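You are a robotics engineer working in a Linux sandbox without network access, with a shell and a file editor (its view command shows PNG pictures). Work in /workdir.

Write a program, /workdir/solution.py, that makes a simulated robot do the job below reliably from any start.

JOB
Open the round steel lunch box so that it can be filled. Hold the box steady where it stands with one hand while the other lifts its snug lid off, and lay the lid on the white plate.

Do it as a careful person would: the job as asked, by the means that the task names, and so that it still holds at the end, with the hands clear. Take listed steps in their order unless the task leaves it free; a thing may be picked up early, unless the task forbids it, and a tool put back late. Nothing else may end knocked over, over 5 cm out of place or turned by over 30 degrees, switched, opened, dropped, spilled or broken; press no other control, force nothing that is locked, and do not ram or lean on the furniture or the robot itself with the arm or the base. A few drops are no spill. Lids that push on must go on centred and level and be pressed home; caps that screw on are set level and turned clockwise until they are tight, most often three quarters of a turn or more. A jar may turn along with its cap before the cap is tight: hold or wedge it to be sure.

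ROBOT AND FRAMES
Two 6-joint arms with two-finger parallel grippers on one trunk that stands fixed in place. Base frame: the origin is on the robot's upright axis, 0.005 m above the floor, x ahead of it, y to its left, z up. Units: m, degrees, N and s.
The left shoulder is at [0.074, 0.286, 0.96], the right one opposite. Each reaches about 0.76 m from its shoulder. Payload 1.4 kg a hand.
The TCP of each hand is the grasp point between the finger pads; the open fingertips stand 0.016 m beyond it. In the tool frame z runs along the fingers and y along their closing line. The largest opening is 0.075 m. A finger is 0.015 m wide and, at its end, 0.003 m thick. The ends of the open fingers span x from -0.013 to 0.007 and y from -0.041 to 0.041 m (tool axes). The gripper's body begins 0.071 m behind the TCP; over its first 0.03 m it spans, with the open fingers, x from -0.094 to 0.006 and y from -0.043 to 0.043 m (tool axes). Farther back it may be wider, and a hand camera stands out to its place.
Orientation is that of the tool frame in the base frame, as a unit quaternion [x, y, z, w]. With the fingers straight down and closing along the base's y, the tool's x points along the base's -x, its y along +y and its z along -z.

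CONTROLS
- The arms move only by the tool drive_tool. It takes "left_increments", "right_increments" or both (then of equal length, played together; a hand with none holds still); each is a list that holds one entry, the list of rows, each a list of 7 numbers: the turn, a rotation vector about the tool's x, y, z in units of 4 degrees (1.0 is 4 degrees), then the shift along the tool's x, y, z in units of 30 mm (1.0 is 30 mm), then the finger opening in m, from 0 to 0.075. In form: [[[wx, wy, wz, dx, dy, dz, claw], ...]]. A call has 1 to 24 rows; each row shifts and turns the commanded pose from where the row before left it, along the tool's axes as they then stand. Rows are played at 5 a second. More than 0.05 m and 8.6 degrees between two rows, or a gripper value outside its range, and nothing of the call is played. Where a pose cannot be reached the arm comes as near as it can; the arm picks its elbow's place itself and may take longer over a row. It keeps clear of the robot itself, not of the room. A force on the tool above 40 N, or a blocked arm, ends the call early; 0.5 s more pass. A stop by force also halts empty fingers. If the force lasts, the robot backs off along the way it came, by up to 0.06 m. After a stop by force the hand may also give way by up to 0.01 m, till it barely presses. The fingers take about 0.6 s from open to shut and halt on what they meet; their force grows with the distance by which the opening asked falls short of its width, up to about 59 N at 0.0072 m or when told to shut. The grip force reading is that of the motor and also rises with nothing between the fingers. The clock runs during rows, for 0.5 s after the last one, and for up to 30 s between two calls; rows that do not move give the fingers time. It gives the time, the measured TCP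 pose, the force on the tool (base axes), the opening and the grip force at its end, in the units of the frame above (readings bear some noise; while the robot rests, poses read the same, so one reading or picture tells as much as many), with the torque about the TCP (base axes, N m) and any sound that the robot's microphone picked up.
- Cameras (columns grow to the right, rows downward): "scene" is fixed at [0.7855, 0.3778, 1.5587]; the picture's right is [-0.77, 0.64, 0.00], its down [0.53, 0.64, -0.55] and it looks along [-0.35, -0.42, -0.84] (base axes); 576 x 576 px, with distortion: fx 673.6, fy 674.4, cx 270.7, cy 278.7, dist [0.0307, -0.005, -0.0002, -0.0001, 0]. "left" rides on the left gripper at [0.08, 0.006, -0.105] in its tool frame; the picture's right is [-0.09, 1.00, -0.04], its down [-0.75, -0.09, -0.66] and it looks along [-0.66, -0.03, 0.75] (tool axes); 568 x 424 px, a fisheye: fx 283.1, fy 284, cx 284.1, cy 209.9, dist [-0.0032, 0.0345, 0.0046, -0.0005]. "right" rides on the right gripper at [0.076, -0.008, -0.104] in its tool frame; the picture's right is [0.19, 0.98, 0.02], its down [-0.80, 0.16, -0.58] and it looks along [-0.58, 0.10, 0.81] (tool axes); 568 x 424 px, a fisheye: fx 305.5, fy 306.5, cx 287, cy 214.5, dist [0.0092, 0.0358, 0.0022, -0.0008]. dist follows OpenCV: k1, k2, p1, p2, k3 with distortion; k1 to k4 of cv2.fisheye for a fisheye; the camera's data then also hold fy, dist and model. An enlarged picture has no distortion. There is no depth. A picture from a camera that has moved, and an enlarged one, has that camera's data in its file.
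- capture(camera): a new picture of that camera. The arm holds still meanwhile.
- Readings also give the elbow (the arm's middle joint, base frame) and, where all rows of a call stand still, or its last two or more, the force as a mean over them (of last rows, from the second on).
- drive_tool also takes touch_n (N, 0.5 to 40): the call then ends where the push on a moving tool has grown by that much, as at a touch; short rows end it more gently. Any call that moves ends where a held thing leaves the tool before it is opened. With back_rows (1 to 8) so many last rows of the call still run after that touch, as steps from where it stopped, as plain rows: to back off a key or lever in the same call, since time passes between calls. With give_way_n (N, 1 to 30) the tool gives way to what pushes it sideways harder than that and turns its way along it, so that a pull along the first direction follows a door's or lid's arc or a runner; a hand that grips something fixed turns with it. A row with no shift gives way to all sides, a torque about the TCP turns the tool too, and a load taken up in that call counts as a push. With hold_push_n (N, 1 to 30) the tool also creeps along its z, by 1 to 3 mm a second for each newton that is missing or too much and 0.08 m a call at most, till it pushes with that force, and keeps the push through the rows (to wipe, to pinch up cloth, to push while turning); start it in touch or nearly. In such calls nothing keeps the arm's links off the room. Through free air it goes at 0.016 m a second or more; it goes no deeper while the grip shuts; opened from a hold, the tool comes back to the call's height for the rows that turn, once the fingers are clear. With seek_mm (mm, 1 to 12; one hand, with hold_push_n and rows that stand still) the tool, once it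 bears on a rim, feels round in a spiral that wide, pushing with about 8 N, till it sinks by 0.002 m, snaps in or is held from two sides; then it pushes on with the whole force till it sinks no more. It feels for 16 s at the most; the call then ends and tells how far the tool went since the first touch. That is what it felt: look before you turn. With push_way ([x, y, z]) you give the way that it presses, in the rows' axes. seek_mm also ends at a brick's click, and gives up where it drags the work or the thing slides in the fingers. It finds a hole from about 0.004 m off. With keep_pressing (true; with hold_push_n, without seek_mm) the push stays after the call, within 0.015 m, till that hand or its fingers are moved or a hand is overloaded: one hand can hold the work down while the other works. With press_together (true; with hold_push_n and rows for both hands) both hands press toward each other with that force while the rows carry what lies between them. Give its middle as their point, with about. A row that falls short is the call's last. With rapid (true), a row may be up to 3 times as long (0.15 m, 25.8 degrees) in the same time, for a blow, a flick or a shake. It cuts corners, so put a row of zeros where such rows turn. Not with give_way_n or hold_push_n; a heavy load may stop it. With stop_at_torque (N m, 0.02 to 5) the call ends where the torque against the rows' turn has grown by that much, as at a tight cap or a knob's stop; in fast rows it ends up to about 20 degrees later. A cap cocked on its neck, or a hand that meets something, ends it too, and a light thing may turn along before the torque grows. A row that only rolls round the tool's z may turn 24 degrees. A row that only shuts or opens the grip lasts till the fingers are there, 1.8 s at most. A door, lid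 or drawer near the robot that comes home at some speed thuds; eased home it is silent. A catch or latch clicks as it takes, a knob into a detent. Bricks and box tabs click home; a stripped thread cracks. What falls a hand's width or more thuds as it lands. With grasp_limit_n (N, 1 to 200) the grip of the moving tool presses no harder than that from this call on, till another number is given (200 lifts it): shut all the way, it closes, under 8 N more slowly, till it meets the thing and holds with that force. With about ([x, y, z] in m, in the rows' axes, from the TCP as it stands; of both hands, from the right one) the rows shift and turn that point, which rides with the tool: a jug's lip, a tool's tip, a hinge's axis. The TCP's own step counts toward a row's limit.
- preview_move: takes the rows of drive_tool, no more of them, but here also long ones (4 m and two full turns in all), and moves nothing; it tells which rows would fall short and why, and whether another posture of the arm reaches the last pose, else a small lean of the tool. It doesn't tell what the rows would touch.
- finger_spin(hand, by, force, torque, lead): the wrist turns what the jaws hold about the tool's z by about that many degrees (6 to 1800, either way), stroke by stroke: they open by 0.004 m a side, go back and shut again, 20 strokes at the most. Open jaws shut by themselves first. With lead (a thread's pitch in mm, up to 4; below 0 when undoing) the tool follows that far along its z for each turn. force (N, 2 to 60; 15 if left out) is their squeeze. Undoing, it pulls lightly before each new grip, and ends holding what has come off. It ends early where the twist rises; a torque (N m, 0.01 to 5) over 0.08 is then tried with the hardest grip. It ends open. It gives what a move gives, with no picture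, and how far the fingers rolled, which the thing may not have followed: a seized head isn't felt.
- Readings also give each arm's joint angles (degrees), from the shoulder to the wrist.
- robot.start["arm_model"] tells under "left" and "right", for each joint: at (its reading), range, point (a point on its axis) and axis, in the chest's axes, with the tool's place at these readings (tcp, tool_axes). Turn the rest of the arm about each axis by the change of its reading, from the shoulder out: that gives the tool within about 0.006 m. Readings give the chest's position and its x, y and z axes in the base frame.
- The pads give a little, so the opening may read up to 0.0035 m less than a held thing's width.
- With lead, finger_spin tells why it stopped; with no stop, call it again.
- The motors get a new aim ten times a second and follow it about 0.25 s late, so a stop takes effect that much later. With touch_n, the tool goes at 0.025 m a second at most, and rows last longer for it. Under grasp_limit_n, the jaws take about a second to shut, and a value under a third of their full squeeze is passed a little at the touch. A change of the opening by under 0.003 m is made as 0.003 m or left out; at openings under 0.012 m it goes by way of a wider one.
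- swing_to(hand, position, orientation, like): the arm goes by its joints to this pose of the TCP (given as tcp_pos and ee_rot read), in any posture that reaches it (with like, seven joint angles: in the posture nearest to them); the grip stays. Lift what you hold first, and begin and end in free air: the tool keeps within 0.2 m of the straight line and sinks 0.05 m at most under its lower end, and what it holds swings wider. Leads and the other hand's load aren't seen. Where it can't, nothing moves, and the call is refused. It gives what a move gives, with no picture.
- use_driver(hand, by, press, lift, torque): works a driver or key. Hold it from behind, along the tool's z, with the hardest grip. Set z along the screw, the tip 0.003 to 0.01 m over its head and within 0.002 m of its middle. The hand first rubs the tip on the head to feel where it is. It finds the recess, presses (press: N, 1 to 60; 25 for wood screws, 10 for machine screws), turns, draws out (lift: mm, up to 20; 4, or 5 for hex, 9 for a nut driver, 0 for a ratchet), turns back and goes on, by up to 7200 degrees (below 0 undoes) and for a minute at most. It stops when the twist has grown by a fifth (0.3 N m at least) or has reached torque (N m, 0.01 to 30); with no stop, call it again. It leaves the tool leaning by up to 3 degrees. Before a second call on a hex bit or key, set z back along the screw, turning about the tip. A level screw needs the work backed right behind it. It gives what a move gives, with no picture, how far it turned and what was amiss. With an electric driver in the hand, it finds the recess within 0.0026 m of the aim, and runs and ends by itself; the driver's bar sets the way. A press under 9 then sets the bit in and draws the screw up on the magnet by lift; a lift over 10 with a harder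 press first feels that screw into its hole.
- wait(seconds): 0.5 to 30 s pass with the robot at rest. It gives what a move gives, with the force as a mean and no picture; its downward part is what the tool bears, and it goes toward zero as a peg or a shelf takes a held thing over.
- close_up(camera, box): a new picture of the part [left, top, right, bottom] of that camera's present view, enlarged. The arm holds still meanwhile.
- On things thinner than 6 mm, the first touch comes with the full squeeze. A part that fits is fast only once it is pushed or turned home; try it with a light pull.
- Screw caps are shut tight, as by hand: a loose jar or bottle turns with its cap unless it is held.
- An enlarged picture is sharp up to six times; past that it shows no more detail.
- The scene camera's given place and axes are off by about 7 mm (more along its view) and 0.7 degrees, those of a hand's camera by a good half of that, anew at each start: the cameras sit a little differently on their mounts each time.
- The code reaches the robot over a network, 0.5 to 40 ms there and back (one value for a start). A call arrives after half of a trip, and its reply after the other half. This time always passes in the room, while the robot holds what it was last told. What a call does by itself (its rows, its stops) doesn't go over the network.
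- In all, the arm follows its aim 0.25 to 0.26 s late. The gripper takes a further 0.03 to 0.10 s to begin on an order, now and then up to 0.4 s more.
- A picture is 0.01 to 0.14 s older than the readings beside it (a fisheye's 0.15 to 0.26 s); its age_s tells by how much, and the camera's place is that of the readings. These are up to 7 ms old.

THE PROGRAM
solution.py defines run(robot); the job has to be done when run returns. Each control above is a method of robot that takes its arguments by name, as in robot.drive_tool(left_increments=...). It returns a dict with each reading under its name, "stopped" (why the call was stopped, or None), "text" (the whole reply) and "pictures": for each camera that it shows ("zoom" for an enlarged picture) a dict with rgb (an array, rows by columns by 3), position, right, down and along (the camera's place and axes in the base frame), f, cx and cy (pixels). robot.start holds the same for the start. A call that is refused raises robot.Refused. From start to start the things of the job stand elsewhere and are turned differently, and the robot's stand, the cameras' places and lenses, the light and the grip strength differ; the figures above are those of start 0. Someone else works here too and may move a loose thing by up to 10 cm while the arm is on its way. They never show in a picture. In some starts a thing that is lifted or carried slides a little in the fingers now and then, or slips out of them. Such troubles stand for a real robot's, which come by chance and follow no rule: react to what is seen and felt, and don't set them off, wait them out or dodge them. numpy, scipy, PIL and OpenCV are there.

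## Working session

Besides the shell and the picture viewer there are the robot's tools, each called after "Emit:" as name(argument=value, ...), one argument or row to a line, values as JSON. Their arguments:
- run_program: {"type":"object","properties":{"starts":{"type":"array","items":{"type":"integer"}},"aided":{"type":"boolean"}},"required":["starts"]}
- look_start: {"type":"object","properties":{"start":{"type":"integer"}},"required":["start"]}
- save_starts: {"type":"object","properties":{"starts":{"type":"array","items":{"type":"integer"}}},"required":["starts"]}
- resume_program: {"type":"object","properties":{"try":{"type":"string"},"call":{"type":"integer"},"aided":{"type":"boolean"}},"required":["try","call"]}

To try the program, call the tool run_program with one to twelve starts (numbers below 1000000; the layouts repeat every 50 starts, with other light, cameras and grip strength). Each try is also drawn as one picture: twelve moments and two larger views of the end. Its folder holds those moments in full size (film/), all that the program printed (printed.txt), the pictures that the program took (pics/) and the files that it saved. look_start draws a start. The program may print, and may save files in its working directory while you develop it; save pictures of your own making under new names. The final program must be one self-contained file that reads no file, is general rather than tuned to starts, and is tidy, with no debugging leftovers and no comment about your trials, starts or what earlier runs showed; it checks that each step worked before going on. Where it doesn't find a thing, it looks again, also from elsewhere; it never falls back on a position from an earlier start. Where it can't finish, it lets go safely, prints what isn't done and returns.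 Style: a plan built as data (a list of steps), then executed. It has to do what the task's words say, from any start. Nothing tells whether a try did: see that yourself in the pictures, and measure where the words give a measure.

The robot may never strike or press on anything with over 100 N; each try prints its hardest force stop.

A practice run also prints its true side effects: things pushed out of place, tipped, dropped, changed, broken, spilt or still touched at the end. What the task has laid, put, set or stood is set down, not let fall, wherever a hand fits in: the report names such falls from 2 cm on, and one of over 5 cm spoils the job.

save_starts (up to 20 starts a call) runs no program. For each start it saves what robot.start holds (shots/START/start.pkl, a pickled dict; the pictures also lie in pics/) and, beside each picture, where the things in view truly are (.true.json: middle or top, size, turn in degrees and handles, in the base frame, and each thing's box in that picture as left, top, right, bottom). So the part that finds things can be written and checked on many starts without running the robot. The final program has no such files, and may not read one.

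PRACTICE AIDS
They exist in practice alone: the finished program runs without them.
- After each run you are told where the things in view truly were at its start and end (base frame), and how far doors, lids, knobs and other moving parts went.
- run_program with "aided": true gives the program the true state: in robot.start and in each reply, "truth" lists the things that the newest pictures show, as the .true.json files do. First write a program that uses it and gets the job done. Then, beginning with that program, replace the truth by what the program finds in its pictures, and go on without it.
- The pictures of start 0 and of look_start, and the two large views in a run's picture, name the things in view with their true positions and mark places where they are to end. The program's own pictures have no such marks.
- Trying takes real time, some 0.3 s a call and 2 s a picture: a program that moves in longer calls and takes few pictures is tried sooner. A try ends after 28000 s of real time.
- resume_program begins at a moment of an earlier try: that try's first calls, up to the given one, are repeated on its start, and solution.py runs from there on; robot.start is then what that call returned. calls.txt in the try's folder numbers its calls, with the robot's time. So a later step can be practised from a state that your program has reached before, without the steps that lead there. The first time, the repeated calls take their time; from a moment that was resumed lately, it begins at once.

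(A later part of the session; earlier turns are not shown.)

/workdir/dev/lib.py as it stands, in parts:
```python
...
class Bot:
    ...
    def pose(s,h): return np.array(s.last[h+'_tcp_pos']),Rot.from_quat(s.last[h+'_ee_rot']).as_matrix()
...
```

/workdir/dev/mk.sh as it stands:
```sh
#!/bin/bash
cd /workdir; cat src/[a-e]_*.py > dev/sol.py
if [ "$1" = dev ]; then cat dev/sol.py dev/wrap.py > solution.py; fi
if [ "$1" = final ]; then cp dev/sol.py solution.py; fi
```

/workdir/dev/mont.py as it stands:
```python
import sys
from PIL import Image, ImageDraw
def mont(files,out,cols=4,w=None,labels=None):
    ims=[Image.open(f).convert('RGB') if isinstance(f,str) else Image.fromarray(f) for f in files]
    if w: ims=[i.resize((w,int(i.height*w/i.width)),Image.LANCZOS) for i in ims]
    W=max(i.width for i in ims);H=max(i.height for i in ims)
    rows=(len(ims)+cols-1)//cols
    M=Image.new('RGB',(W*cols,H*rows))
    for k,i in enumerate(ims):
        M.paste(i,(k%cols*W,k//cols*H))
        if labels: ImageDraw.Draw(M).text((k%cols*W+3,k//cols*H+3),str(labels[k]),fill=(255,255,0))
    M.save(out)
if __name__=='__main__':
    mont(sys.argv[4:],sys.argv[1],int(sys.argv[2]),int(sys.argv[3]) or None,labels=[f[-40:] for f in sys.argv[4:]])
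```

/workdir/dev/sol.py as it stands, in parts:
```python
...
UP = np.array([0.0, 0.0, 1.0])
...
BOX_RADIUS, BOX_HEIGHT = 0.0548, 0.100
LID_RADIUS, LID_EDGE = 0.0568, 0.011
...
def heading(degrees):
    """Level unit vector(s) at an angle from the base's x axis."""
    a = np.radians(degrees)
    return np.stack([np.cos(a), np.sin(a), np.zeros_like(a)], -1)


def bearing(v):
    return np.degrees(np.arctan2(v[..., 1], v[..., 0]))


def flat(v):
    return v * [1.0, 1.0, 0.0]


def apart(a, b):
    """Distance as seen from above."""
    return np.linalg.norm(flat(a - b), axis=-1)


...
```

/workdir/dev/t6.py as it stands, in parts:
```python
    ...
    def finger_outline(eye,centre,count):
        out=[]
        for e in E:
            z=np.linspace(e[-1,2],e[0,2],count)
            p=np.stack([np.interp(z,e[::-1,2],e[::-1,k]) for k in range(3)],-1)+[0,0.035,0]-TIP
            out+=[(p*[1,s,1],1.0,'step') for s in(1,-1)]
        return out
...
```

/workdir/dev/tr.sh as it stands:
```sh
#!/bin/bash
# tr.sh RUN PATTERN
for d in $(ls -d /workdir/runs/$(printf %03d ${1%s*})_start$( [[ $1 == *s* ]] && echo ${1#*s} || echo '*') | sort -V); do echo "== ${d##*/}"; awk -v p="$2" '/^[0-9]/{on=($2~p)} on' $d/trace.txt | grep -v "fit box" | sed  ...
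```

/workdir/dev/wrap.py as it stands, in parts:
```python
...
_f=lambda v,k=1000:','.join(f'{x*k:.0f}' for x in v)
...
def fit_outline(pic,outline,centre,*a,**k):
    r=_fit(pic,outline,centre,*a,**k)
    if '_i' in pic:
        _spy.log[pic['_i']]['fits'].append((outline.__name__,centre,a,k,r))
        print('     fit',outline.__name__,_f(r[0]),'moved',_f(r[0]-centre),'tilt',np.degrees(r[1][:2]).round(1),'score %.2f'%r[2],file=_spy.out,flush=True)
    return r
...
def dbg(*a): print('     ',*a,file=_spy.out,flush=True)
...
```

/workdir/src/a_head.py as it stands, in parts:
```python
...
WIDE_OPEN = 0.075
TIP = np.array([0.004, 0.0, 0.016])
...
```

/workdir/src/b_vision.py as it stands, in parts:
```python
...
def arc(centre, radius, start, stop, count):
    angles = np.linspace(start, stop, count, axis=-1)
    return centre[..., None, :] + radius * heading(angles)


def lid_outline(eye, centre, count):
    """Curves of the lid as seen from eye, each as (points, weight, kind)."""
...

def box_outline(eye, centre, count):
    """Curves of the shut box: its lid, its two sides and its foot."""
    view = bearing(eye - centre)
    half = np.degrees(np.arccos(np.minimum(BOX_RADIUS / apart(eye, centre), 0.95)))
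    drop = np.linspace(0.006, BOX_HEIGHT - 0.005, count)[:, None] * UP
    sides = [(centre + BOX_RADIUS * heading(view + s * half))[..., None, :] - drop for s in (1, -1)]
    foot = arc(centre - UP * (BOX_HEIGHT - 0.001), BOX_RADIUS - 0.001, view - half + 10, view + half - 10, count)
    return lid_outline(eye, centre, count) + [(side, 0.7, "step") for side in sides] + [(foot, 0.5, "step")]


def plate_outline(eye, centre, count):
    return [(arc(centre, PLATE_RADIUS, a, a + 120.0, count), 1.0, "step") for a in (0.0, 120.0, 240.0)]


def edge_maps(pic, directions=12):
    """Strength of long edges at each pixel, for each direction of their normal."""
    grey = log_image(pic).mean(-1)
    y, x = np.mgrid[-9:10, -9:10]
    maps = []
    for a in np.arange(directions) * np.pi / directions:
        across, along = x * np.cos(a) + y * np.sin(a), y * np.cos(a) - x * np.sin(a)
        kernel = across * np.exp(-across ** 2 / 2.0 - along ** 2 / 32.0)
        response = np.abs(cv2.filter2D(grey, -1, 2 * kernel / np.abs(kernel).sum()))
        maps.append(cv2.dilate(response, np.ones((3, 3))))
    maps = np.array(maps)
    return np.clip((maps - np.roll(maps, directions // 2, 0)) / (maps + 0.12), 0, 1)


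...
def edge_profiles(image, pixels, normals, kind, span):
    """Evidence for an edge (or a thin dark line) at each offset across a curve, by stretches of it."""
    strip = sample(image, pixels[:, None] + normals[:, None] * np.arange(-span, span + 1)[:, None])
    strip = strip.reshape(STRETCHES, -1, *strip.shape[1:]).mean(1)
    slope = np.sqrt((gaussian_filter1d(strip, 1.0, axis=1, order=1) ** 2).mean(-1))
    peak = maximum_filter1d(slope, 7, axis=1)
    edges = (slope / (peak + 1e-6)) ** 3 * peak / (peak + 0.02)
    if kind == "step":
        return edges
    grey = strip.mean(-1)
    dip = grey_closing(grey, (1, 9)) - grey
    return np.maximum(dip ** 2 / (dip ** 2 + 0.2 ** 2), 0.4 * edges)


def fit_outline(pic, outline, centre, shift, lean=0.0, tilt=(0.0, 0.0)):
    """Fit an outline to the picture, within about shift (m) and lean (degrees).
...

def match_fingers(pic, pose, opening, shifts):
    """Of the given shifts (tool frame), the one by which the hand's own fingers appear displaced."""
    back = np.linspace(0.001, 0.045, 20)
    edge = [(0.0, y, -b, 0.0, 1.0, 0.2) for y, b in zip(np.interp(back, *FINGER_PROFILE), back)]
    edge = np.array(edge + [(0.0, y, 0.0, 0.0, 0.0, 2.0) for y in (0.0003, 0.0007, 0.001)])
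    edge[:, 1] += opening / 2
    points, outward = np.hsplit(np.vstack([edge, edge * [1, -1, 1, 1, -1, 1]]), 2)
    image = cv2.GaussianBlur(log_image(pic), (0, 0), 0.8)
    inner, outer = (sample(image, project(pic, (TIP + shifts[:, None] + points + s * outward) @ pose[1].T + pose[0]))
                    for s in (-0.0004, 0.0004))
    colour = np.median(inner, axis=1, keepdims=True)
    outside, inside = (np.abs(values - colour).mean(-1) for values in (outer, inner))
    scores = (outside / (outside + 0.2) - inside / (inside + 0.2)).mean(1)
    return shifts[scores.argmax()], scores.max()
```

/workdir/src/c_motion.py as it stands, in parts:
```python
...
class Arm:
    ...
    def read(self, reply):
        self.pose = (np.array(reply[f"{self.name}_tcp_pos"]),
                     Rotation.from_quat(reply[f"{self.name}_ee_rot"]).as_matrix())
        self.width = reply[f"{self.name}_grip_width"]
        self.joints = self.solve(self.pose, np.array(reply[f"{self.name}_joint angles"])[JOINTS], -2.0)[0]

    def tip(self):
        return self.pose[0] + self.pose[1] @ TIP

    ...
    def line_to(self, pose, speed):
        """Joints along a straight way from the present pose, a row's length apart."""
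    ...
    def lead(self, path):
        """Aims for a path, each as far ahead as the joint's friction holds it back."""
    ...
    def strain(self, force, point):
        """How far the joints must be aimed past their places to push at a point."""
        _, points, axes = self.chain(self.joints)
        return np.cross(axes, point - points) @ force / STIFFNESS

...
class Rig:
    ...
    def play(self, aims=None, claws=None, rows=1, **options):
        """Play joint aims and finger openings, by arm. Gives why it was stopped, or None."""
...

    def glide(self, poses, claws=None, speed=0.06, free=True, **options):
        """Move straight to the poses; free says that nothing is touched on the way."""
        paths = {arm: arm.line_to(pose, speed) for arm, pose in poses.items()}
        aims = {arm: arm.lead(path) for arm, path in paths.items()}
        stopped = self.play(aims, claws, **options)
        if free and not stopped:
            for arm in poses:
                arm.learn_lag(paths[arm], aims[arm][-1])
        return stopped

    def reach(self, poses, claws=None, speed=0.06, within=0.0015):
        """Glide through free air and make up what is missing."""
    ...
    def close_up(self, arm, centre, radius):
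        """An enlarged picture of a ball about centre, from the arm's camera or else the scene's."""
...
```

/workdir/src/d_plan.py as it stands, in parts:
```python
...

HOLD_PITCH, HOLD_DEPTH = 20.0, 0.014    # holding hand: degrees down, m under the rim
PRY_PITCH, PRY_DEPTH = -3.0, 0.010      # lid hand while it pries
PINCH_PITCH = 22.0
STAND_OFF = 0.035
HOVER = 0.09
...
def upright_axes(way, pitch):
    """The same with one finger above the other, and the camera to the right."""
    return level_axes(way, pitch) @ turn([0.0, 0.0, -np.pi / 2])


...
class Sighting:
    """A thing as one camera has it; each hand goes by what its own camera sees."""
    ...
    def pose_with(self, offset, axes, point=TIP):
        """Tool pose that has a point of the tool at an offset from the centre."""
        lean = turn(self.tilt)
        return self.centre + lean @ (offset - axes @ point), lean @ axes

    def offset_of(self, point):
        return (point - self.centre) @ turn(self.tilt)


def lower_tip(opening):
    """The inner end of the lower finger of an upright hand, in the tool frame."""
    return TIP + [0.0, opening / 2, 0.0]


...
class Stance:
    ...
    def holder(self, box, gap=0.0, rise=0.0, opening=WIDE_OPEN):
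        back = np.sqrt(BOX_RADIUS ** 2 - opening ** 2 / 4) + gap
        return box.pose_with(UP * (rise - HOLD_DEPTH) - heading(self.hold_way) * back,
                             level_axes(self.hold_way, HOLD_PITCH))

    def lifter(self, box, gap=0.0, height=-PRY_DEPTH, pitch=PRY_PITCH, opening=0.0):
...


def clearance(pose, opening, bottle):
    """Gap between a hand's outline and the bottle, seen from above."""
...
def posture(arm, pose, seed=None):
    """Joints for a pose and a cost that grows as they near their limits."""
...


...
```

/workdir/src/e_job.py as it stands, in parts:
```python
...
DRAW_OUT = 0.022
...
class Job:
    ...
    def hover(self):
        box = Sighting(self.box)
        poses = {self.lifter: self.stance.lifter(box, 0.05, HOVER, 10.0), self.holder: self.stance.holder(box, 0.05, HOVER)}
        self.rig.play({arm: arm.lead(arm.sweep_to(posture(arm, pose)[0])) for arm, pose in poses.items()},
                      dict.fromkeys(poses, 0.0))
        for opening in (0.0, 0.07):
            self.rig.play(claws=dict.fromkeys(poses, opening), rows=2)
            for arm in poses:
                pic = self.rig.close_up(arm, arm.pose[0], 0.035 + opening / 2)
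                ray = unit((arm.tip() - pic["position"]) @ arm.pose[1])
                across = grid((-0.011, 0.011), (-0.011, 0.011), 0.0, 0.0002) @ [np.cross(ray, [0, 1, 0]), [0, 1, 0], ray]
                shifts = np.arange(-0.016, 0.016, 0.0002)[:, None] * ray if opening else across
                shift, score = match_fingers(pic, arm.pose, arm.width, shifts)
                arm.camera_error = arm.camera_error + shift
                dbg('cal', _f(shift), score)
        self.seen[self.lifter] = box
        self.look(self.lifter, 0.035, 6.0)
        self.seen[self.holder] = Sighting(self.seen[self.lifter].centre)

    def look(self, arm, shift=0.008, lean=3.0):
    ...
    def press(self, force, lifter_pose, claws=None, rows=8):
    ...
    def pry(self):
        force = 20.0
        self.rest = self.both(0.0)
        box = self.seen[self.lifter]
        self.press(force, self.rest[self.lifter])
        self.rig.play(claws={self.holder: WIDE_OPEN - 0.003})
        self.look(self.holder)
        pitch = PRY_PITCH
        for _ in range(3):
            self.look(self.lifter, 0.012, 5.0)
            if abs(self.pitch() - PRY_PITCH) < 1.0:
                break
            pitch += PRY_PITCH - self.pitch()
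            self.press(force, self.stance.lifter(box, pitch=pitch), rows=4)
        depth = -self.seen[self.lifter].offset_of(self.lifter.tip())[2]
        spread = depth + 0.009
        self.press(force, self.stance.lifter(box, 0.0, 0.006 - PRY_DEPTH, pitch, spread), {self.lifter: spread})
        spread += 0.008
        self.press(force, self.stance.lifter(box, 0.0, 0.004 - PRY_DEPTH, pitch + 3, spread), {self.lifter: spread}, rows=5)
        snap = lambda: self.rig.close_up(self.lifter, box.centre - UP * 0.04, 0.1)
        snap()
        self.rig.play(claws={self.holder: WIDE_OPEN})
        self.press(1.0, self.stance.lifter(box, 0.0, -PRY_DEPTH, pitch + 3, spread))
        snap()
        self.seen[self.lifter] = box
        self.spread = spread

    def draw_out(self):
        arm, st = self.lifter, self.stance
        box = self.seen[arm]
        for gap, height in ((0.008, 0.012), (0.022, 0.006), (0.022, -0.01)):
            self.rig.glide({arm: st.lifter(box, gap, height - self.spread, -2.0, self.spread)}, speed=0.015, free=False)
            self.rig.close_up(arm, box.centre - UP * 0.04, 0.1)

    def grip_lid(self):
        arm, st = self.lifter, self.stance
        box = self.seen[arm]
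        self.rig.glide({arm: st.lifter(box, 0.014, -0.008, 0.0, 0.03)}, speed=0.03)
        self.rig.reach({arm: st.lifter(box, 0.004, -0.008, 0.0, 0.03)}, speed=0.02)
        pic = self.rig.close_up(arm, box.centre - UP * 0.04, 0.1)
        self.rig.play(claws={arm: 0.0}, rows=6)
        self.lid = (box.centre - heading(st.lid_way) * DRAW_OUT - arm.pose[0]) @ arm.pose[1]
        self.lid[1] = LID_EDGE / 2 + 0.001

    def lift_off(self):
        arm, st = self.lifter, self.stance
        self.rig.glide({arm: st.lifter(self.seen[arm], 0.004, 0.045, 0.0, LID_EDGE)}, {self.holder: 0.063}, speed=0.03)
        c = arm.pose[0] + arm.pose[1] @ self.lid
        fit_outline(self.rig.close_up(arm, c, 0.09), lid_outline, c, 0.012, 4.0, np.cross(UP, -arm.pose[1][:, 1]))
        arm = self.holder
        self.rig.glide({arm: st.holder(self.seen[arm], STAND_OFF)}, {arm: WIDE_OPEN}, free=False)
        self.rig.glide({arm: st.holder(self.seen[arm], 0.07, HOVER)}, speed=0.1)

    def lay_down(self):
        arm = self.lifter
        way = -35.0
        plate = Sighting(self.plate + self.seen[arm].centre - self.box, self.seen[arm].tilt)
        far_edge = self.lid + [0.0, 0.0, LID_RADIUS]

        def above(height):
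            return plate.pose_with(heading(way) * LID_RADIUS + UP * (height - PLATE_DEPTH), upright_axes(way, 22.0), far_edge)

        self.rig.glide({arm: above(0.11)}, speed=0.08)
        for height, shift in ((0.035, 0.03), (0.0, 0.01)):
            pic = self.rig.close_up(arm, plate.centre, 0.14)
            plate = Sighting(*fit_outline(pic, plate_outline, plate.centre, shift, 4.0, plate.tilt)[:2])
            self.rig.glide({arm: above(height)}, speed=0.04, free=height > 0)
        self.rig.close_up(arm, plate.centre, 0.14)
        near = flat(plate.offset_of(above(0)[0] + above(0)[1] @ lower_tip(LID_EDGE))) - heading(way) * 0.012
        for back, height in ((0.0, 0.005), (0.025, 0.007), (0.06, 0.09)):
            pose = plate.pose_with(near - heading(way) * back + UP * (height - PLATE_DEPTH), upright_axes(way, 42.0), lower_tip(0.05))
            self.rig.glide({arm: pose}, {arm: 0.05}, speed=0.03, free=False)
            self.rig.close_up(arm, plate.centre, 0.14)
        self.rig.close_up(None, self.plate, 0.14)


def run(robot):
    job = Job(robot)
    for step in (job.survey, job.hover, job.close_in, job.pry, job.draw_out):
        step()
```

```bash
cd /workdir && python3 - <<'E'
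s=open('src/b_vision.py').read()
s=s[:s.index('def match_fingers')]
s=s.replace('''def edge_maps''','''def finger_outline(eye, centre, count):
    """Curves of a hand's own open fingers in the tool frame, with centre at their tips."""
    curves = []
    for edge in map(np.array, FINGER_EDGES):
        z = np.linspace(edge[0, 2], edge[-1, 2], count)
        points = np.stack([np.interp(z, edge[:, 2], values) for values in edge.T], -1) + [0.0, WIDE_OPEN / 2, 0.0]
        curves += [(centre + points * [1, side, 1] - TIP, 1.0, "step") for side in (1, -1)]
    return curves


def edge_maps''')
open('src/b_vision.py','w').write(s)
s=open('src/a_head.py').read()
a=s.index('TIP = ');b=s.index('\nSTRETCHES')
s=s[:a]+'''TIP = np.array([0.004, 0.0, 0.016])         # corner of the fingertips on the camera's side
OTHER_TIP = np.array([-0.007, 0.0, 0.016])  # their other corner
FINGER_EDGES = (
    ((0.0055, 0.0186, -0.0372), (0.0055, 0.0068, -0.0082), (0.0055, 0.0059, -0.0012), (0.0055, 0.0025, 0.0178)),
    ((0.0115, 0.0, -0.0492), (0.006, -0.0003, 0.0058), (0.0055, 0.0, 0.0148)),
    ((-0.037, 0.0, -0.0272), (-0.019, 0.0, 0.0028), (-0.0065, 0.0004, 0.0188)),
)
'''+s[b:]
open('src/a_head.py','w').write(s)
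s=open('src/d_plan.py').read()
s=s.replace('20.0, 0.014 ','20.0, 0.012 ').replace("HOLD_PITCH))","HOLD_PITCH), OTHER_TIP)")
open('src/d_plan.py','w').write(s)
s=open('src/c_motion.py').read()
s=s.rstrip('\n')+'''

    def calibrate(self, arm):
        """Find from the open fingers in its picture how far a hand's camera is off its given place."""
        pic = self.close_up(arm, arm.pose[0], 0.075)
        position, axes = arm.pose
        local = {**pic, **{key: pic[key] @ axes for key in ("right", "down", "along")},
                 "position": (pic["position"] - position) @ axes}
        tips, _, score = fit_outline(local, finger_outline, TIP, 0.01, 0.6)
        arm.camera_error = arm.camera_error + tips - TIP
        return score


'''
open('src/c_motion.py','w').write(s)
s=open('src/e_job.py').read()
a=s.index("                      dict.fromkeys(poses, 0.0))"); b=s.index("        self.seen[self.lifter] = box\n        self.look(self.lifter, 0.035")
s=s[:a]+'''                      dict.fromkeys(poses, WIDE_OPEN))
        for arm in poses:
            self.rig.calibrate(arm)
'''+s[b:]
open('src/e_job.py','w').write(s)
s=open('dev/wrap.py').read()
s=s.replace("        _spy.log[pic['_i']]['fits']","        if outline.__name__!='finger_outline': _spy.log[pic['_i']]['fits']")
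open('dev/wrap.py','w').write(s)
E
bash dev/mk.sh dev
```

```text
(no output)
```

Emit:
run_program(
  starts=[0,7,22,11],
  aided=true,
)

```text
start 0: the program ran to its end; ended at 34 s after 32 calls; force stops 0; side effects: tiffin is still touched; picture: runs/018_start0/film.png
truly, at the start (base frame, m): steel lunch box middle [0.601, -0.083, 0.79], turned -58.0 degrees; snack plate middle [0.572, 0.115, 0.749], turned -5.0 degrees; lunch box lid middle [0.601, -0.083, 0.848], turned -58.0 degrees
truly, at the end (base frame, m): steel lunch box middle [0.604, -0.085, 0.79], turned -59.0 degrees; snack plate middle [0.572, 0.115, 0.749], turned -5.0 degrees; lunch box lid middle [0.606, -0.087, 0.847], turned -61.0 degrees; ketchup bottle middle [0.832, -0.095, 0.82], turned 19.0 degrees; nozzle cap middle [0.832, -0.095, 0.927], turned 19.0 degrees; jar cap middle [0.875, -0.168, 0.813], turned 170.0 degrees; oregano jar middle [0.875, -0.168, 0.771], turned 170.0 degrees; jar cap middle [0.893, 0.005, 0.813], turned 48.0 degrees; chilli flakes jar middle [0.893, 0.005, 0.771], turned 48.0 degrees; spoon middle [0.943, -0.104, 0.823], turned -134.0 degrees; fork middle [0.954, -0.057, 0.824], turned 106.0 degrees; cutlery holder middle [0.962, -0.084, 0.797], turned -34.0 degrees; spoon middle [0.988, -0.091, 0.823], turned -14.0 degrees

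start 7: the program ran to its end; ended at 34 s after 33 calls; force stops 0; side effects: tiffin is still touched; picture: runs/018_start7/film.png
truly, at the start (base frame, m): steel lunch box middle [0.533, 0.045, 0.804], turned 81.0 degrees; snack plate middle [0.491, 0.248, 0.763], turned 5.0 degrees; lunch box lid middle [0.533, 0.045, 0.862], turned 81.0 degrees
truly, at the end (base frame, m): steel lunch box middle [0.536, 0.043, 0.804], turned 84.0 degrees; snack plate middle [0.491, 0.248, 0.763], turned 5.0 degrees; lunch box lid middle [0.538, 0.042, 0.863], turned 82.0 degrees; ketchup bottle middle [0.747, 0.087, 0.834], turned 36.0 degrees; nozzle cap middle [0.747, 0.087, 0.941], turned 36.0 degrees; jar cap middle [0.811, 0.196, 0.827], turned 25.0 degrees; chilli flakes jar middle [0.811, 0.196, 0.785], turned 25.0 degrees; jar cap middle [0.831, 0.061, 0.827], turned 150.0 degrees; oregano jar middle [0.831, 0.061, 0.785], turned 150.0 degrees; fork middle [0.88, 0.151, 0.838], turned 144.0 degrees; spoon middle [0.9, 0.108, 0.838], turned -95.0 degrees; cutlery holder middle [0.903, 0.135, 0.811], turned 5.0 degrees; spoon middle [0.927, 0.146, 0.838], turned 25.0 degrees

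start 22: the program ran to its end; ended at 35 s after 33 calls; force stops 0; side effects: tiffin is still touched; picture: runs/018_start22/film.png
truly, at the start (base frame, m): steel lunch box middle [0.688, -0.039, 0.791], turned 80.0 degrees; snack plate middle [0.506, 0.218, 0.75], turned 4.0 degrees; lunch box lid middle [0.688, -0.039, 0.849], turned 80.0 degrees; nozzle cap middle [0.726, 0.071, 0.928], turned -60.0 degrees
truly, at the end (base frame, m): steel lunch box middle [0.686, -0.036, 0.791], turned 77.0 degrees; snack plate middle [0.506, 0.218, 0.75], turned 4.0 degrees; lunch box lid middle [0.681, -0.036, 0.848], turned 83.0 degrees; ketchup bottle middle [0.726, 0.071, 0.821], turned -60.0 degrees; nozzle cap middle [0.726, 0.071, 0.928], turned -60.0 degrees; jar cap middle [0.813, 0.026, 0.814], turned -178.0 degrees; oregano jar middle [0.813, 0.026, 0.772], turned -178.0 degrees; jar cap middle [0.837, 0.156, 0.814], turned 125.0 degrees; chilli flakes jar middle [0.837, 0.156, 0.772], turned 125.0 degrees; fork middle [0.894, 0.096, 0.825], turned 154.0 degrees; cutlery holder middle [0.92, 0.084, 0.798], turned 15.0 degrees; spoon middle [0.922, 0.056, 0.825], turned -85.0 degrees; spoon middle [0.942, 0.099, 0.825], turned 35.0 degrees; fan of folded napkins middle [1.001, 0.123, 0.801], turned 94.0 degrees; napkin holder middle [1.01, 0.101, 0.781], turned 94.0 degrees; fan of folded napkins middle [1.02, 0.078, 0.806], turned 94.0 degrees

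start 11: the program ran to its end; ended at 35 s after 33 calls; force stops 0; side effects: tiffin is still touched; picture: runs/018_start11/film.png
truly, at the start (base frame, m): steel lunch box middle [0.717, -0.053, 0.799], turned 0.0 degrees; snack plate middle [0.614, 0.139, 0.759], turned -4.0 degrees
truly, at the end (base frame, m): steel lunch box middle [0.715, -0.052, 0.799], turned -1.0 degrees; snack plate middle [0.614, 0.139, 0.759], turned -4.0 degrees; lunch box lid middle [0.711, -0.053, 0.857], turned 1.0 degrees; ketchup bottle middle [0.758, 0.058, 0.829], turned -2.0 degrees; nozzle cap middle [0.758, 0.058, 0.936], turned -2.0 degrees; jar cap middle [0.824, 0.001, 0.823], turned -122.0 degrees; oregano jar middle [0.824, 0.001, 0.78], turned -122.0 degrees; jar cap middle [0.86, 0.139, 0.823], turned 61.0 degrees; chilli flakes jar middle [0.86, 0.139, 0.78], turned 61.0 degrees; fork middle [0.92, 0.057, 0.833], turned 149.0 degrees; cutlery holder middle [0.944, 0.042, 0.807], turned 10.0 degrees; spoon middle [0.944, 0.015, 0.833], turned -90.0 degrees; spoon middle [0.968, 0.056, 0.833], turned 30.0 degrees; fan of folded napkins middle [1.026, 0.094, 0.81], turned 91.0 degrees; napkin holder middle [1.034, 0.071, 0.79], turned 91.0 degrees; fan of folded napkins middle [1.042, 0.048, 0.815], turned 91.0 degrees
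```

```bash
cd /workdir && grep -h finger_outline runs/018*/trace.txt | awk '{printf "%s %s; ",$5,$NF}'; echo; dev/tr.sh 18 'pry|press|draw|grip' L | sed -E 's/ left / /'
```

```text
-2,4,-2 0.56; 3,3,-4 0.50; -2,4,-5 0.54; 1,2,-6 0.62; -2,-2,5 0.56; -0,1,2 0.63; 4,2,-5 0.59; -2,1,6 0.57; 
== 018_start0
17 pry/press t20 L 598,-19,822 F -0,18,-0 w0.0 g42 
18 pry t21 L 598,-20,822 F 5,17,-2 w0.0 g42 
19 pry/look PIC 9 right box 601,-85,790 y-58 t0 lid 601,-85,848 y-58 t0
      look right score 0.45 tip r 42.2 z -22.8 a 85 pitch -2.9
20 pry/look PIC 10 box 601,-85,790 y-58 t0 lid 601,-85,848 y-58 t0
      look score 0.59 tip r 55.8 z -15.0 a -93 pitch -2.6
21 pry/press t24 L 597,-20,832 F 8,15,-5 w23.9 g0 
22 pry/press t26 L 596,-21,836 F 8,17,-3 w32.9 g0 
23 pry PIC 11 box 602,-85,790 y-58 t1 lid 602,-88,855 y-57 t8
24 pry t27 L 596,-21,836 F 8,16,-4 w32.9 g0 
25 pry/press t29 L 601,-15,838 F -7,3,3 w32.9 g0 
26 pry PIC 12 box 604,-85,790 y-59 t0 lid 606,-87,847 y-61 t0
27 draw_out t31 L 602,-4,832 F -6,2,3 w32.9 g0 
28 draw_out PIC 13 box 604,-85,790 y-59 t0 lid 606,-87,847 y-61 t0
29 draw_out t32 L 596,10,821 F 3,-2,-1 w32.9 g0 
30 draw_out PIC 14 box 604,-85,790 y-59 t0 lid 606,-87,847 y-61 t0
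31 draw_out t34 L 599,10,810 F -10,1,5 w32.9 g0 
32 draw_out PIC 15 box 604,-85,790 y-59 t0 lid 606,-87,847 y-61 t0
== 018_start7
18 pry/press t21 L 530,112,839 F 3,17,-2 w0.0 g42 
19 pry t22 L 529,111,839 F 1,17,-2 w0.0 g42 
20 pry/look PIC 9 right box 535,44,804 y84 t0 lid 535,44,862 y84 t0
      look right score 0.50 tip r 44.9 z -22.0 a 89 pitch -2.1
21 pry/look PIC 10 box 535,44,804 y84 t0 lid 535,44,862 y84 t0
      look score 0.50 tip r 54.1 z -10.6 a -87 pitch -3.0
22 pry/press t25 L 530,112,847 F 2,17,-4 w20.4 g0 
23 pry/press t27 L 530,111,850 F 3,17,-3 w26.2 g0 
24 pry PIC 11 box 536,44,804 y85 t0 lid 537,42,869 y83 t9
25 pry t28 L 530,110,851 F 2,16,-2 w26.2 g0 
26 pry/press t30 L 533,116,851 F 1,1,-2 w26.2 g0 
27 pry PIC 12 box 536,43,804 y84 t0 lid 539,40,869 y80 t9
28 draw_out t31 L 533,126,846 F -3,-1,2 w26.5 g0 
29 draw_out PIC 13 box 536,43,804 y84 t0 lid 538,42,863 y82 t0
30 draw_out t33 L 527,140,840 F 1,-0,2 w26.5 g0 
31 draw_out PIC 14 box 536,43,804 y84 t0 lid 538,42,863 y82 t0
32 draw_out t34 L 527,139,824 F -3,-0,3 w26.5 g0 
33 draw_out PIC 15 box 536,43,804 y84 t0 lid 538,42,863 y82 t0
== 018_start11
16 pry/press t20 L 697,6,846 F -7,19,2 w0.0 g39 
17 pry t21 L 698,6,846 F 1,17,1 w0.0 g39 
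18 pry/look PIC 9 right box 716,-54,799 y0 t0 lid 716,-54,858 y0 t0
      look right score 0.43 tip r 43.4 z -16.4 a 71 pitch -3.4
19 pry/look PIC 10 box 716,-54,799 y0 t0 lid 716,-54,858 y0 t0
      look score 0.48 tip r 55.5 z -7.5 a -84 pitch -1.5
20 pry/press t23 L 700,7,845 F -15,19,5 w0.0 g39 
21 pry/look PIC 11 box 716,-54,800 y-2 t0 lid 716,-54,858 y-2 t0
      look score 0.48 tip r 56.0 z -7.5 a -85 pitch -3.7
22 pry/press t26 L 702,9,852 F 8,15,-5 w16.3 g0 
23 pry/press t28 L 703,9,856 F 6,14,-3 w23.9 g0 
24 pry PIC 12 box 718,-51,800 y-2 t0 lid 717,-54,864 y-3 t9
25 pry t29 L 703,9,856 F 6,13,-4 w23.9 g0 
26 pry/press t31 L 704,17,854 F 4,0,-2 w23.9 g0 
27 pry PIC 13 box 716,-52,799 y-1 t0 lid 715,-54,864 y-2 t9
28 draw_out t32 L 697,25,850 F 9,-2,-4 w24.3 g0 
29 draw_out PIC 14 box 715,-52,799 y-1 t0 lid 711,-53,857 y1 t0
30 draw_out t34 L 689,35,844 F 6,-2,-4 w24.3 g0 
31 draw_out PIC 15 box 715,-52,799 y-1 t0 lid 711,-53,857 y1 t0
32 draw_out t35 L 688,34,831 F -2,-1,2 w24.3 g0 
33 draw_out PIC 16 box 715,-52,799 y-1 t0 lid 711,-53,857 y1 t0
== 018_start22
18 pry/press t23 L 653,15,845 F -0,15,-1 w0.0 g43 
19 pry t24 L 655,17,845 F 1,16,-2 w0.0 g42 
20 pry/look PIC 9 right box 688,-37,791 y77 t0 lid 688,-37,849 y77 t0
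      look right score 0.47 tip r 45.2 z -24.3 a 77 pitch -3.4
21 pry/look PIC 10 box 688,-37,791 y77 t0 lid 688,-37,849 y77 t0
      look score 0.56 tip r 55.2 z -9.8 a -80 pitch -3.2
22 pry/press t26 L 657,20,847 F 0,14,-7 w19.2 g0 
23 pry/press t28 L 658,20,850 F 3,14,-5 w25.1 g0 
24 pry PIC 11 box 688,-35,791 y76 t0 lid 688,-36,853 y78 t4
25 pry t29 L 656,18,851 F 3,13,-5 w27.9 g0 
26 pry/press t31 L 657,26,850 F -2,1,1 w27.9 g0 
27 pry PIC 12 box 686,-36,791 y77 t0 lid 686,-37,854 y79 t6
28 draw_out t32 L 650,32,846 F 1,-2,1 w27.9 g0 
29 draw_out PIC 13 box 686,-36,791 y77 t0 lid 681,-36,853 y83 t5
30 draw_out t34 L 640,42,842 F 3,-1,-4 w27.9 g0 
31 draw_out PIC 14 box 686,-36,791 y77 t0 lid 681,-36,848 y83 t0
32 draw_out t36 L 642,40,829 F -5,1,5 w27.9 g0 
33 draw_out PIC 15 box 686,-36,791 y77 t0 lid 681,-36,848 y83 t0
```

```bash
cd /workdir && python3 - <<'E'
s=open('src/b_vision.py').read()
a=s.index('def box_outline'); b=s.index('def plate_outline')
s=s[:a]+'''def body_outline(eye, centre, count):
    """Curves of the box without its lid: the two sides and the foot."""
    view = bearing(eye - centre)
    half = np.degrees(np.arccos(np.minimum(BOX_RADIUS / apart(eye, centre), 0.95)))
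    drop = np.linspace(0.006, BOX_HEIGHT - 0.005, count)[:, None] * UP
    sides = [(centre + BOX_RADIUS * heading(view + s * half))[..., None, :] - drop for s in (1, -1)]
    foot = arc(centre - UP * (BOX_HEIGHT - 0.001), BOX_RADIUS - 0.001, view - half + 10, view + half - 10, count)
    return [(side, 0.7, "step") for side in sides] + [(foot, 0.5, "step")]


def box_outline(eye, centre, count):
    return lid_outline(eye, centre, count) + body_outline(eye, centre, count)


'''+s[b:]
open('src/b_vision.py','w').write(s)
s=open('src/c_motion.py').read()
s=s.replace('''speed=0.06, free=True, **options):
        """Move straight to the poses; free says that nothing is touched on the way."""
        paths = {arm: arm.line_to(pose, speed) for arm, pose in poses.items()}
        aims = {arm: arm.lead(path) for arm, path in paths.items()}
''','''speed=0.06, free=True, force=(0.0, 0.0, 0.0), **options):
        """Move straight to the poses; free says that nothing is touched on the way."""
        paths = {arm: arm.line_to(pose, speed) for arm, pose in poses.items()}
        aims = {arm: arm.lead(path) + arm.strain(force, arm.tip()) for arm, path in paths.items()}
''')
open('src/c_motion.py','w').write(s)
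s=open('src/d_plan.py').read()
s+='''def choose_grip_way(arm, stance, centre, bottle):
    """The heading from which the lid is drawn out and gripped."""
    def cost(way):
        pose = Sighting(centre).pose_with(-heading(way) * BOX_RADIUS, upright_axes(way, GRIP_PITCH))
        return (posture(arm, pose)[1] + 6 * max(1 - clearance(pose, 0.0, bottle) / 0.06, 0) ** 2
                + ((way - stance.push - 25) / 30) ** 2)

    return min(np.arange(-90.0, -14.0, 5.0), key=cost)


'''
s=s.replace("PINCH_PITCH = 22.0","DRAG_PITCH, GRIP_PITCH = 35.0, 3.0")
open('src/d_plan.py','w').write(s)
s=open('src/e_job.py').read()
a=s.index("        spread += 0.008"); b=s.index("    def lay_down")
s=s[:a]+'''        spread += 0.008
        pitch += 12
        self.press(force, self.stance.lifter(box, 0.0, 0.004 - PRY_DEPTH, pitch, spread), {self.lifter: spread})
        snap = lambda: self.rig.close_up(self.lifter, box.centre - UP * 0.04, 0.1)
        snap()
        self.rig.play(claws={self.holder: WIDE_OPEN})
        self.press(1.0, self.stance.lifter(box, 0.0, -PRY_DEPTH, pitch, spread))
        snap()
        self.seen[self.lifter] = box
        arm = self.lifter
        self.rig.glide({arm: (arm.pose[0] + heading(self.stance.push - 90) * 0.012 - UP * 0.004, arm.pose[1])}, speed=0.02, free=False)
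        snap()
        self.rig.glide({arm: (arm.pose[0] - heading(self.stance.lid_way) * 0.025, arm.pose[1])}, speed=0.02, free=False)
        self.look_loose()

    def look_loose(self, offset=np.zeros(3)):
        arm = self.lifter
        box = self.seen[arm]
        pic = self.rig.close_up(arm, box.centre - UP * 0.03, 0.11)
        lid = Sighting(*fit_outline(pic, lid_outline, box.centre + offset, 0.015, 3.0, box.tilt)[:2])
        body = Sighting(*fit_outline(pic, body_outline, lid.centre - offset, (0.012, 0.012, 0.001), 2.0, lid.tilt)[:2])
        self.seen[arm] = body
        self.lid_offset = flat(body.offset_of(lid.centre))
        dbg('lid offset', _f(self.lid_offset), 'true', _f(np.subtract(_spy.truth['lunch box lid']['centre'], _spy.truth['steel lunch box']['centre'])))

    def draw_out(self):
        arm = self.lifter
        self.way = way = choose_grip_way(arm, self.stance, self.box, self.bottle)
        dbg('way', way)
        axes = upright_axes(way, DRAG_PITCH)

        def over(offset, height):
            return {arm: self.seen[arm].pose_with(offset - heading(way) * 0.015 + UP * (height + 0.015), axes)}

        self.rig.glide(over(-heading(way) * 0.07, 0.02), {arm: 0.0})
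        self.look_loose(self.lid_offset)
        self.rig.glide(over(self.lid_offset, 0.012))
        self.look_loose(self.lid_offset)
        self.rig.glide(over(self.lid_offset, 0.0), speed=0.02, free=False, force=-2.5 * UP)
        self.look_loose(self.lid_offset)
        self.rig.glide(over(-heading(way) * DRAW_OUT, 0.0), speed=0.02, free=False, force=-3.5 * UP)
        self.look_loose(-heading(way) * DRAW_OUT)
        self.rig.glide(over(-heading(way) * DRAW_OUT, 0.015), speed=0.03, free=False)
        self.rig.glide(over(-heading(way) * 0.085, 0.015))
        self.look_loose(self.lid_offset)

    def at_lid(self, gap, height, opening):
        offset = self.lid_offset - heading(self.way) * (self.lid_offset @ heading(self.way))
        return self.seen[self.lifter].pose_with(offset - heading(self.way) * (BOX_RADIUS + gap) + UP * height,
                                                upright_axes(self.way, GRIP_PITCH), lower_tip(opening))

    def grip_lid(self):
        arm = self.lifter
        self.rig.reach({arm: self.at_lid(0.04, -0.01, 0.035)}, {arm: 0.035}, within=0.004)
        self.look_loose(self.lid_offset)
        self.rig.reach({arm: self.at_lid(0.004, -0.009, 0.035)}, speed=0.03, within=0.002)
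        self.look_loose(self.lid_offset)
        self.rig.play(claws={arm: 0.0}, rows=6)
        self.lid = (self.seen[arm].centre + self.lid_offset - arm.pose[0]) @ arm.pose[1]
        self.lid[1] = LID_EDGE / 2 + 0.001

    def lift_off(self):
        arm, st = self.lifter, self.stance
        self.rig.glide({arm: self.at_lid(0.004, 0.045, LID_EDGE)}, {self.holder: 0.066}, speed=0.03)
        c = arm.pose[0] + arm.pose[1] @ self.lid
        fit_outline(self.rig.close_up(arm, c, 0.09), lid_outline, c, 0.012, 4.0, np.cross(UP, -arm.pose[1][:, 1]))
        arm = self.holder
        self.rig.glide({arm: st.holder(self.seen[arm], STAND_OFF)}, {arm: WIDE_OPEN}, free=False)
        self.rig.glide({arm: st.holder(self.seen[arm], 0.07, HOVER)}, speed=0.1)

'''+s[b:]
s=s.replace("job.draw_out","job.draw_out, job.grip_lid, job.lift_off, job.lay_down")
open('src/e_job.py','w').write(s)
E
bash dev/mk.sh dev
```

```text
(no output)
```

Emit:
run_program(
  starts=[0,7,11],
  aided=true,
)

```text
start 0: the program ran to its end; ended at 71 s after 62 calls; force stops 0; side effects: none; picture: runs/019_start0/film.png
truly, at the start (base frame, m): steel lunch box middle [0.601, -0.083, 0.79], turned -58.0 degrees; snack plate middle [0.572, 0.115, 0.749], turned -5.0 degrees; lunch box lid middle [0.601, -0.083, 0.848], turned -58.0 degrees
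truly, at the end (base frame, m): steel lunch box middle [0.599, -0.081, 0.79], turned -50.0 degrees; snack plate middle [0.572, 0.115, 0.749], turned -5.0 degrees; lunch box lid middle [0.599, -0.081, 0.848], turned -50.0 degrees; nozzle cap middle [0.832, -0.095, 0.927], turned 19.0 degrees; ketchup bottle middle [0.832, -0.095, 0.82], turned 19.0 degrees; jar cap middle [0.875, -0.168, 0.813], turned 170.0 degrees; oregano jar middle [0.875, -0.168, 0.771], turned 170.0 degrees; spoon middle [0.943, -0.104, 0.823], turned -134.0 degrees; jar cap middle [0.893, 0.005, 0.813], turned 48.0 degrees; chilli flakes jar middle [0.893, 0.005, 0.771], turned 48.0 degrees; fork middle [0.954, -0.057, 0.824], turned 106.0 degrees; cutlery holder middle [0.962, -0.084, 0.797], turned -34.0 degrees; spoon middle [0.988, -0.091, 0.823], turned -14.0 degrees

start 7: the program ran to its end; ended at 74 s after 65 calls; force stops 0; side effects: none; picture: runs/019_start7/film.png
truly, at the start (base frame, m): steel lunch box middle [0.533, 0.045, 0.804], turned 81.0 degrees; snack plate middle [0.491, 0.248, 0.763], turned 5.0 degrees; lunch box lid middle [0.533, 0.045, 0.862], turned 81.0 degrees
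truly, at the end (base frame, m): steel lunch box middle [0.537, 0.043, 0.804], turned 89.0 degrees; snack plate middle [0.479, 0.261, 0.763], turned 8.0 degrees; lunch box lid middle [0.54, 0.041, 0.861], turned 87.0 degrees; nozzle cap middle [0.747, 0.087, 0.941], turned 36.0 degrees; ketchup bottle middle [0.747, 0.087, 0.834], turned 36.0 degrees; jar cap middle [0.831, 0.061, 0.827], turned 150.0 degrees; oregano jar middle [0.831, 0.061, 0.785], turned 150.0 degrees; jar cap middle [0.811, 0.196, 0.827], turned 25.0 degrees; spoon middle [0.9, 0.108, 0.838], turned -95.0 degrees; chilli flakes jar middle [0.811, 0.196, 0.785], turned 25.0 degrees; fork middle [0.88, 0.151, 0.838], turned 144.0 degrees; cutlery holder middle [0.903, 0.135, 0.811], turned 5.0 degrees
  [stop] 49 lift_off stopped in row 4 (left hand): the held thing left the tool; the commanded pose is now the

start 11: the program ran to its end; ended at 82 s after 67 calls; force stops 0; side effects: none; picture: runs/019_start11/film.png
truly, at the start (base frame, m): steel lunch box middle [0.717, -0.053, 0.799], turned 0.0 degrees; snack plate middle [0.614, 0.139, 0.759], turned -4.0 degrees
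truly, at the end (base frame, m): steel lunch box middle [0.703, -0.029, 0.799], turned -7.0 degrees; snack plate middle [0.6, 0.15, 0.759], turned -3.0 degrees; lunch box lid middle [0.703, -0.029, 0.857], turned -7.0 degrees; nozzle cap middle [0.758, 0.058, 0.936], turned -2.0 degrees; jar cap middle [0.824, 0.001, 0.823], turned -122.0 degrees; ketchup bottle middle [0.758, 0.058, 0.829], turned -2.0 degrees; oregano jar middle [0.824, 0.001, 0.78], turned -122.0 degrees; spoon middle [0.944, 0.015, 0.833], turned -90.0 degrees; fork middle [0.92, 0.057, 0.833], turned 149.0 degrees; cutlery holder middle [0.944, 0.042, 0.807], turned 10.0 degrees; jar cap middle [0.86, 0.139, 0.823], turned 61.0 degrees; spoon middle [0.968, 0.056, 0.833], turned 30.0 degrees; chilli flakes jar middle [0.86, 0.139, 0.78], turned 61.0 degrees; fan of folded napkins middle [1.042, 0.048, 0.815], turned 91.0 degrees
  [stop] 51 lift_off stopped in row 7 (left hand): the held thing left the tool; the commanded pose is now the
```

```bash
cd /workdir && dev/tr.sh 19 'pry|draw|grip|lift' L | grep -E "==|PIC|offset|way|STOP|grip_lid t|lift_off t" | sed -E 's/ left / /; s/look_loose//' | tr '\n' '~' | sed 's/~      / /g' | tr '~' '\n'; python3 dev/vf.py 6 320 19:pry#-1,draw#1,draw#3,draw#4,grip#1,lay_down#3
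```

```text
== 019_start0
18 pry/look PIC 9 right box 600,-85,790 y-59 t0 lid 600,-85,848 y-59 t0
19 pry/look PIC 10 box 600,-85,790 y-59 t0 lid 600,-85,848 y-59 t0
22 pry PIC 11 box 603,-82,798 y-58 t10 lid 603,-92,855 y-58 t11
25 pry PIC 12 box 603,-81,798 y-58 t9 lid 603,-91,855 y-58 t11
27 pry PIC 13 box 598,-83,791 y-52 t2 lid 599,-85,850 y-52 t3
29 pry/ PIC 14 box 597,-82,790 y-51 t0 lid 597,-83,848 y-51 t1 lid offset -9,8,-0 true 0,-1,58 way -70.0
31 draw_out/ PIC 15 box 597,-82,790 y-51 t0 lid 597,-83,848 y-51 t1 lid offset 2,-2,0 true 0,-1,58
33 draw_out/ PIC 16 box 597,-82,790 y-51 t0 lid 597,-83,848 y-51 t1 lid offset 7,-4,-0 true 0,-1,58
35 draw_out/ PIC 17 box 598,-83,790 y-52 t0 lid 598,-83,848 y-52 t1 lid offset 7,-4,-0 true 0,0,58
37 draw_out/ PIC 18 box 597,-82,790 y-52 t0 lid 597,-83,848 y-52 t1 lid offset 6,0,-0 true 0,-1,58
40 draw_out/ PIC 19 box 597,-82,790 y-52 t0 lid 597,-83,848 y-52 t1 lid offset 14,-13,0 true 0,-1,58
41 grip_lid t47 L 571,25,846 F -4,1,3 w34.9 g0 
42 grip_lid/ PIC 20 box 597,-82,790 y-52 t0 lid 597,-83,848 y-52 t1 lid offset 8,6,0 true 0,-1,58
43 grip_lid t49 L 584,-8,845 F -7,2,4 w34.9 g0 
44 grip_lid/ PIC 21 box 597,-82,790 y-52 t0 lid 597,-83,848 y-52 t1 lid offset -5,17,0 true 0,-1,58
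45 grip_lid t51 L 585,-8,846 F -2,1,2 w0.0 g45 
46 lift_off t53 L 573,-14,888 F 3,-0,-3 w0.0 g45 
47 lift_off PIC 22 box 599,-81,790 y-50 t0 lid 599,-81,848 y-50 t1
48 lift_off t54 L 573,-14,888 F 4,-1,-3 w0.0 g45 
49 lift_off t56 L 573,-14,888 F 4,0,-3 w0.0 g45 
== 019_start7
19 pry/look PIC 9 right box 536,42,804 y89 t0 lid 536,42,862 y89 t0
20 pry/look PIC 10 box 536,42,804 y89 t0 lid 536,42,862 y89 t0
22 pry/look PIC 11 box 536,42,804 y89 t0 lid 536,42,862 y89 t0
25 pry PIC 12 box 537,41,804 y89 t0 lid 538,36,869 y89 t9
28 pry PIC 13 box 538,41,804 y89 t0 lid 539,35,869 y88 t9
30 pry PIC 14 box 538,41,804 y89 t0 lid 534,37,867 y94 t6
32 pry/ PIC 15 box 538,41,804 y89 t0 lid 533,40,861 y96 t0 lid offset 22,4,-0 true -5,-1,57 way -65.0
34 draw_out/ PIC 16 box 538,41,804 y89 t0 lid 533,40,861 y96 t0 lid offset 5,-5,-0 true -5,-1,57
36 draw_out/ PIC 17 box 538,42,804 y89 t0 lid 533,40,861 y96 t0 lid offset 3,-5,-0 true -5,-2,57
38 draw_out/ PIC 18 box 538,42,804 y89 t0 lid 533,40,861 y96 t0 lid offset 4,-5,-0 true -5,-2,57
40 draw_out/ PIC 19 box 538,42,804 y89 t0 lid 532,43,861 y96 t0 lid offset -1,6,0 true -6,1,57
43 draw_out/ PIC 20 box 538,42,804 y89 t0 lid 531,43,861 y96 t0 lid offset 5,-10,-0 true -7,1,57
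44 grip_lid t50 L 494,142,856 F -4,-0,4 w35.0 g0 
45 grip_lid/ PIC 21 box 537,42,804 y89 t0 lid 531,43,861 y96 t0 lid offset 10,-7,-0 true -6,1,57
46 grip_lid t52 L 519,112,858 F -1,-1,-2 w35.0 g0 
47 grip_lid/ PIC 22 box 537,42,804 y89 t0 lid 531,43,861 y96 t0 lid offset 5,-18,-0 true -6,1,57
48 grip_lid t54 L 521,112,862 F -2,-1,-1 w9.2 g54 
49 lift_off t56 L 517,112,878 F -0,-0,-0 w0.0 g0 STOP 4 (left hand): the held thing the tool
50 lift_off PIC 23 box 537,43,804 y89 t0 lid 540,41,861 y87 t0
51 lift_off t57 L 517,112,878 F 1,-1,1 w0.0 g0 
52 lift_off t59 L 517,112,878 F -0,-0,0 w0.0 g0 
== 019_start11
20 pry/look PIC 9 right box 715,-53,799 y-1 t0 lid 715,-53,858 y-1 t0
21 pry/look PIC 10 box 715,-53,799 y-1 t0 lid 715,-53,858 y-1 t0
24 pry PIC 11 box 707,-38,807 y-3 t9 lid 705,-47,864 y-4 t9
27 pry PIC 12 box 710,-42,807 y-5 t9 lid 708,-50,864 y-5 t9
29 pry PIC 13 box 708,-46,799 y-2 t0 lid 708,-46,857 y-2 t0
31 pry/ PIC 14 box 708,-46,799 y-2 t0 lid 709,-46,857 y-2 t0 lid offset 2,-1,0 true 1,0,58 way -50.0
33 draw_out/ PIC 15 box 708,-46,799 y-2 t0 lid 709,-46,857 y-2 t0 lid offset 11,-6,-0 true 1,0,58
35 draw_out/ PIC 16 box 708,-46,799 y-2 t0 lid 708,-46,857 y-2 t0 lid offset 11,-5,0 true 0,0,58
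37 draw_out/ PIC 17 box 709,-46,799 y-2 t0 lid 709,-46,857 y-2 t0 lid offset 9,-3,-0 true 0,0,58
39 draw_out/ PIC 18 box 708,-46,799 y-2 t0 lid 708,-46,857 y-2 t0 lid offset -1,4,0 true 0,0,58
42 draw_out/ PIC 19 box 708,-46,799 y-2 t0 lid 708,-46,857 y-2 t0 lid offset -5,8,-0 true 0,0,58
43 grip_lid t49 L 665,26,860 F -8,2,4 w35.0 g0 
44 grip_lid/ PIC 20 box 708,-46,799 y-2 t0 lid 708,-46,857 y-2 t0 lid offset 13,-5,0 true 0,0,58
45 grip_lid t51 L 690,13,872 F -8,5,2 w35.0 g1 
46 grip_lid t52 L 690,9,874 F -8,4,2 w35.0 g0 
47 grip_lid t53 L 688,9,872 F 1,1,-2 w35.0 g0 
48 grip_lid t54 L 689,6,874 F -1,3,-1 w35.0 g0 
49 grip_lid/ PIC 21 box 716,-55,801 y-7 t1 lid 717,-56,858 y-7 t1 lid offset 23,-12,0 true 1,-1,57
50 grip_lid t61 L 688,3,871 F -5,3,2 w8.4 g11 
51 lift_off t64 L 691,-9,911 F 0,-0,-0 w0.0 g25 STOP 7 (left hand): the held thing the tool
52 lift_off PIC 22 box 703,-29,799 y-7 t0 lid 703,-29,857 y-7 t0
53 lift_off t65 L 691,-8,911 F 0,0,-0 w0.0 g25 
54 lift_off t66 L 691,-8,911 F -1,-0,-0 w0.0 g25 
```

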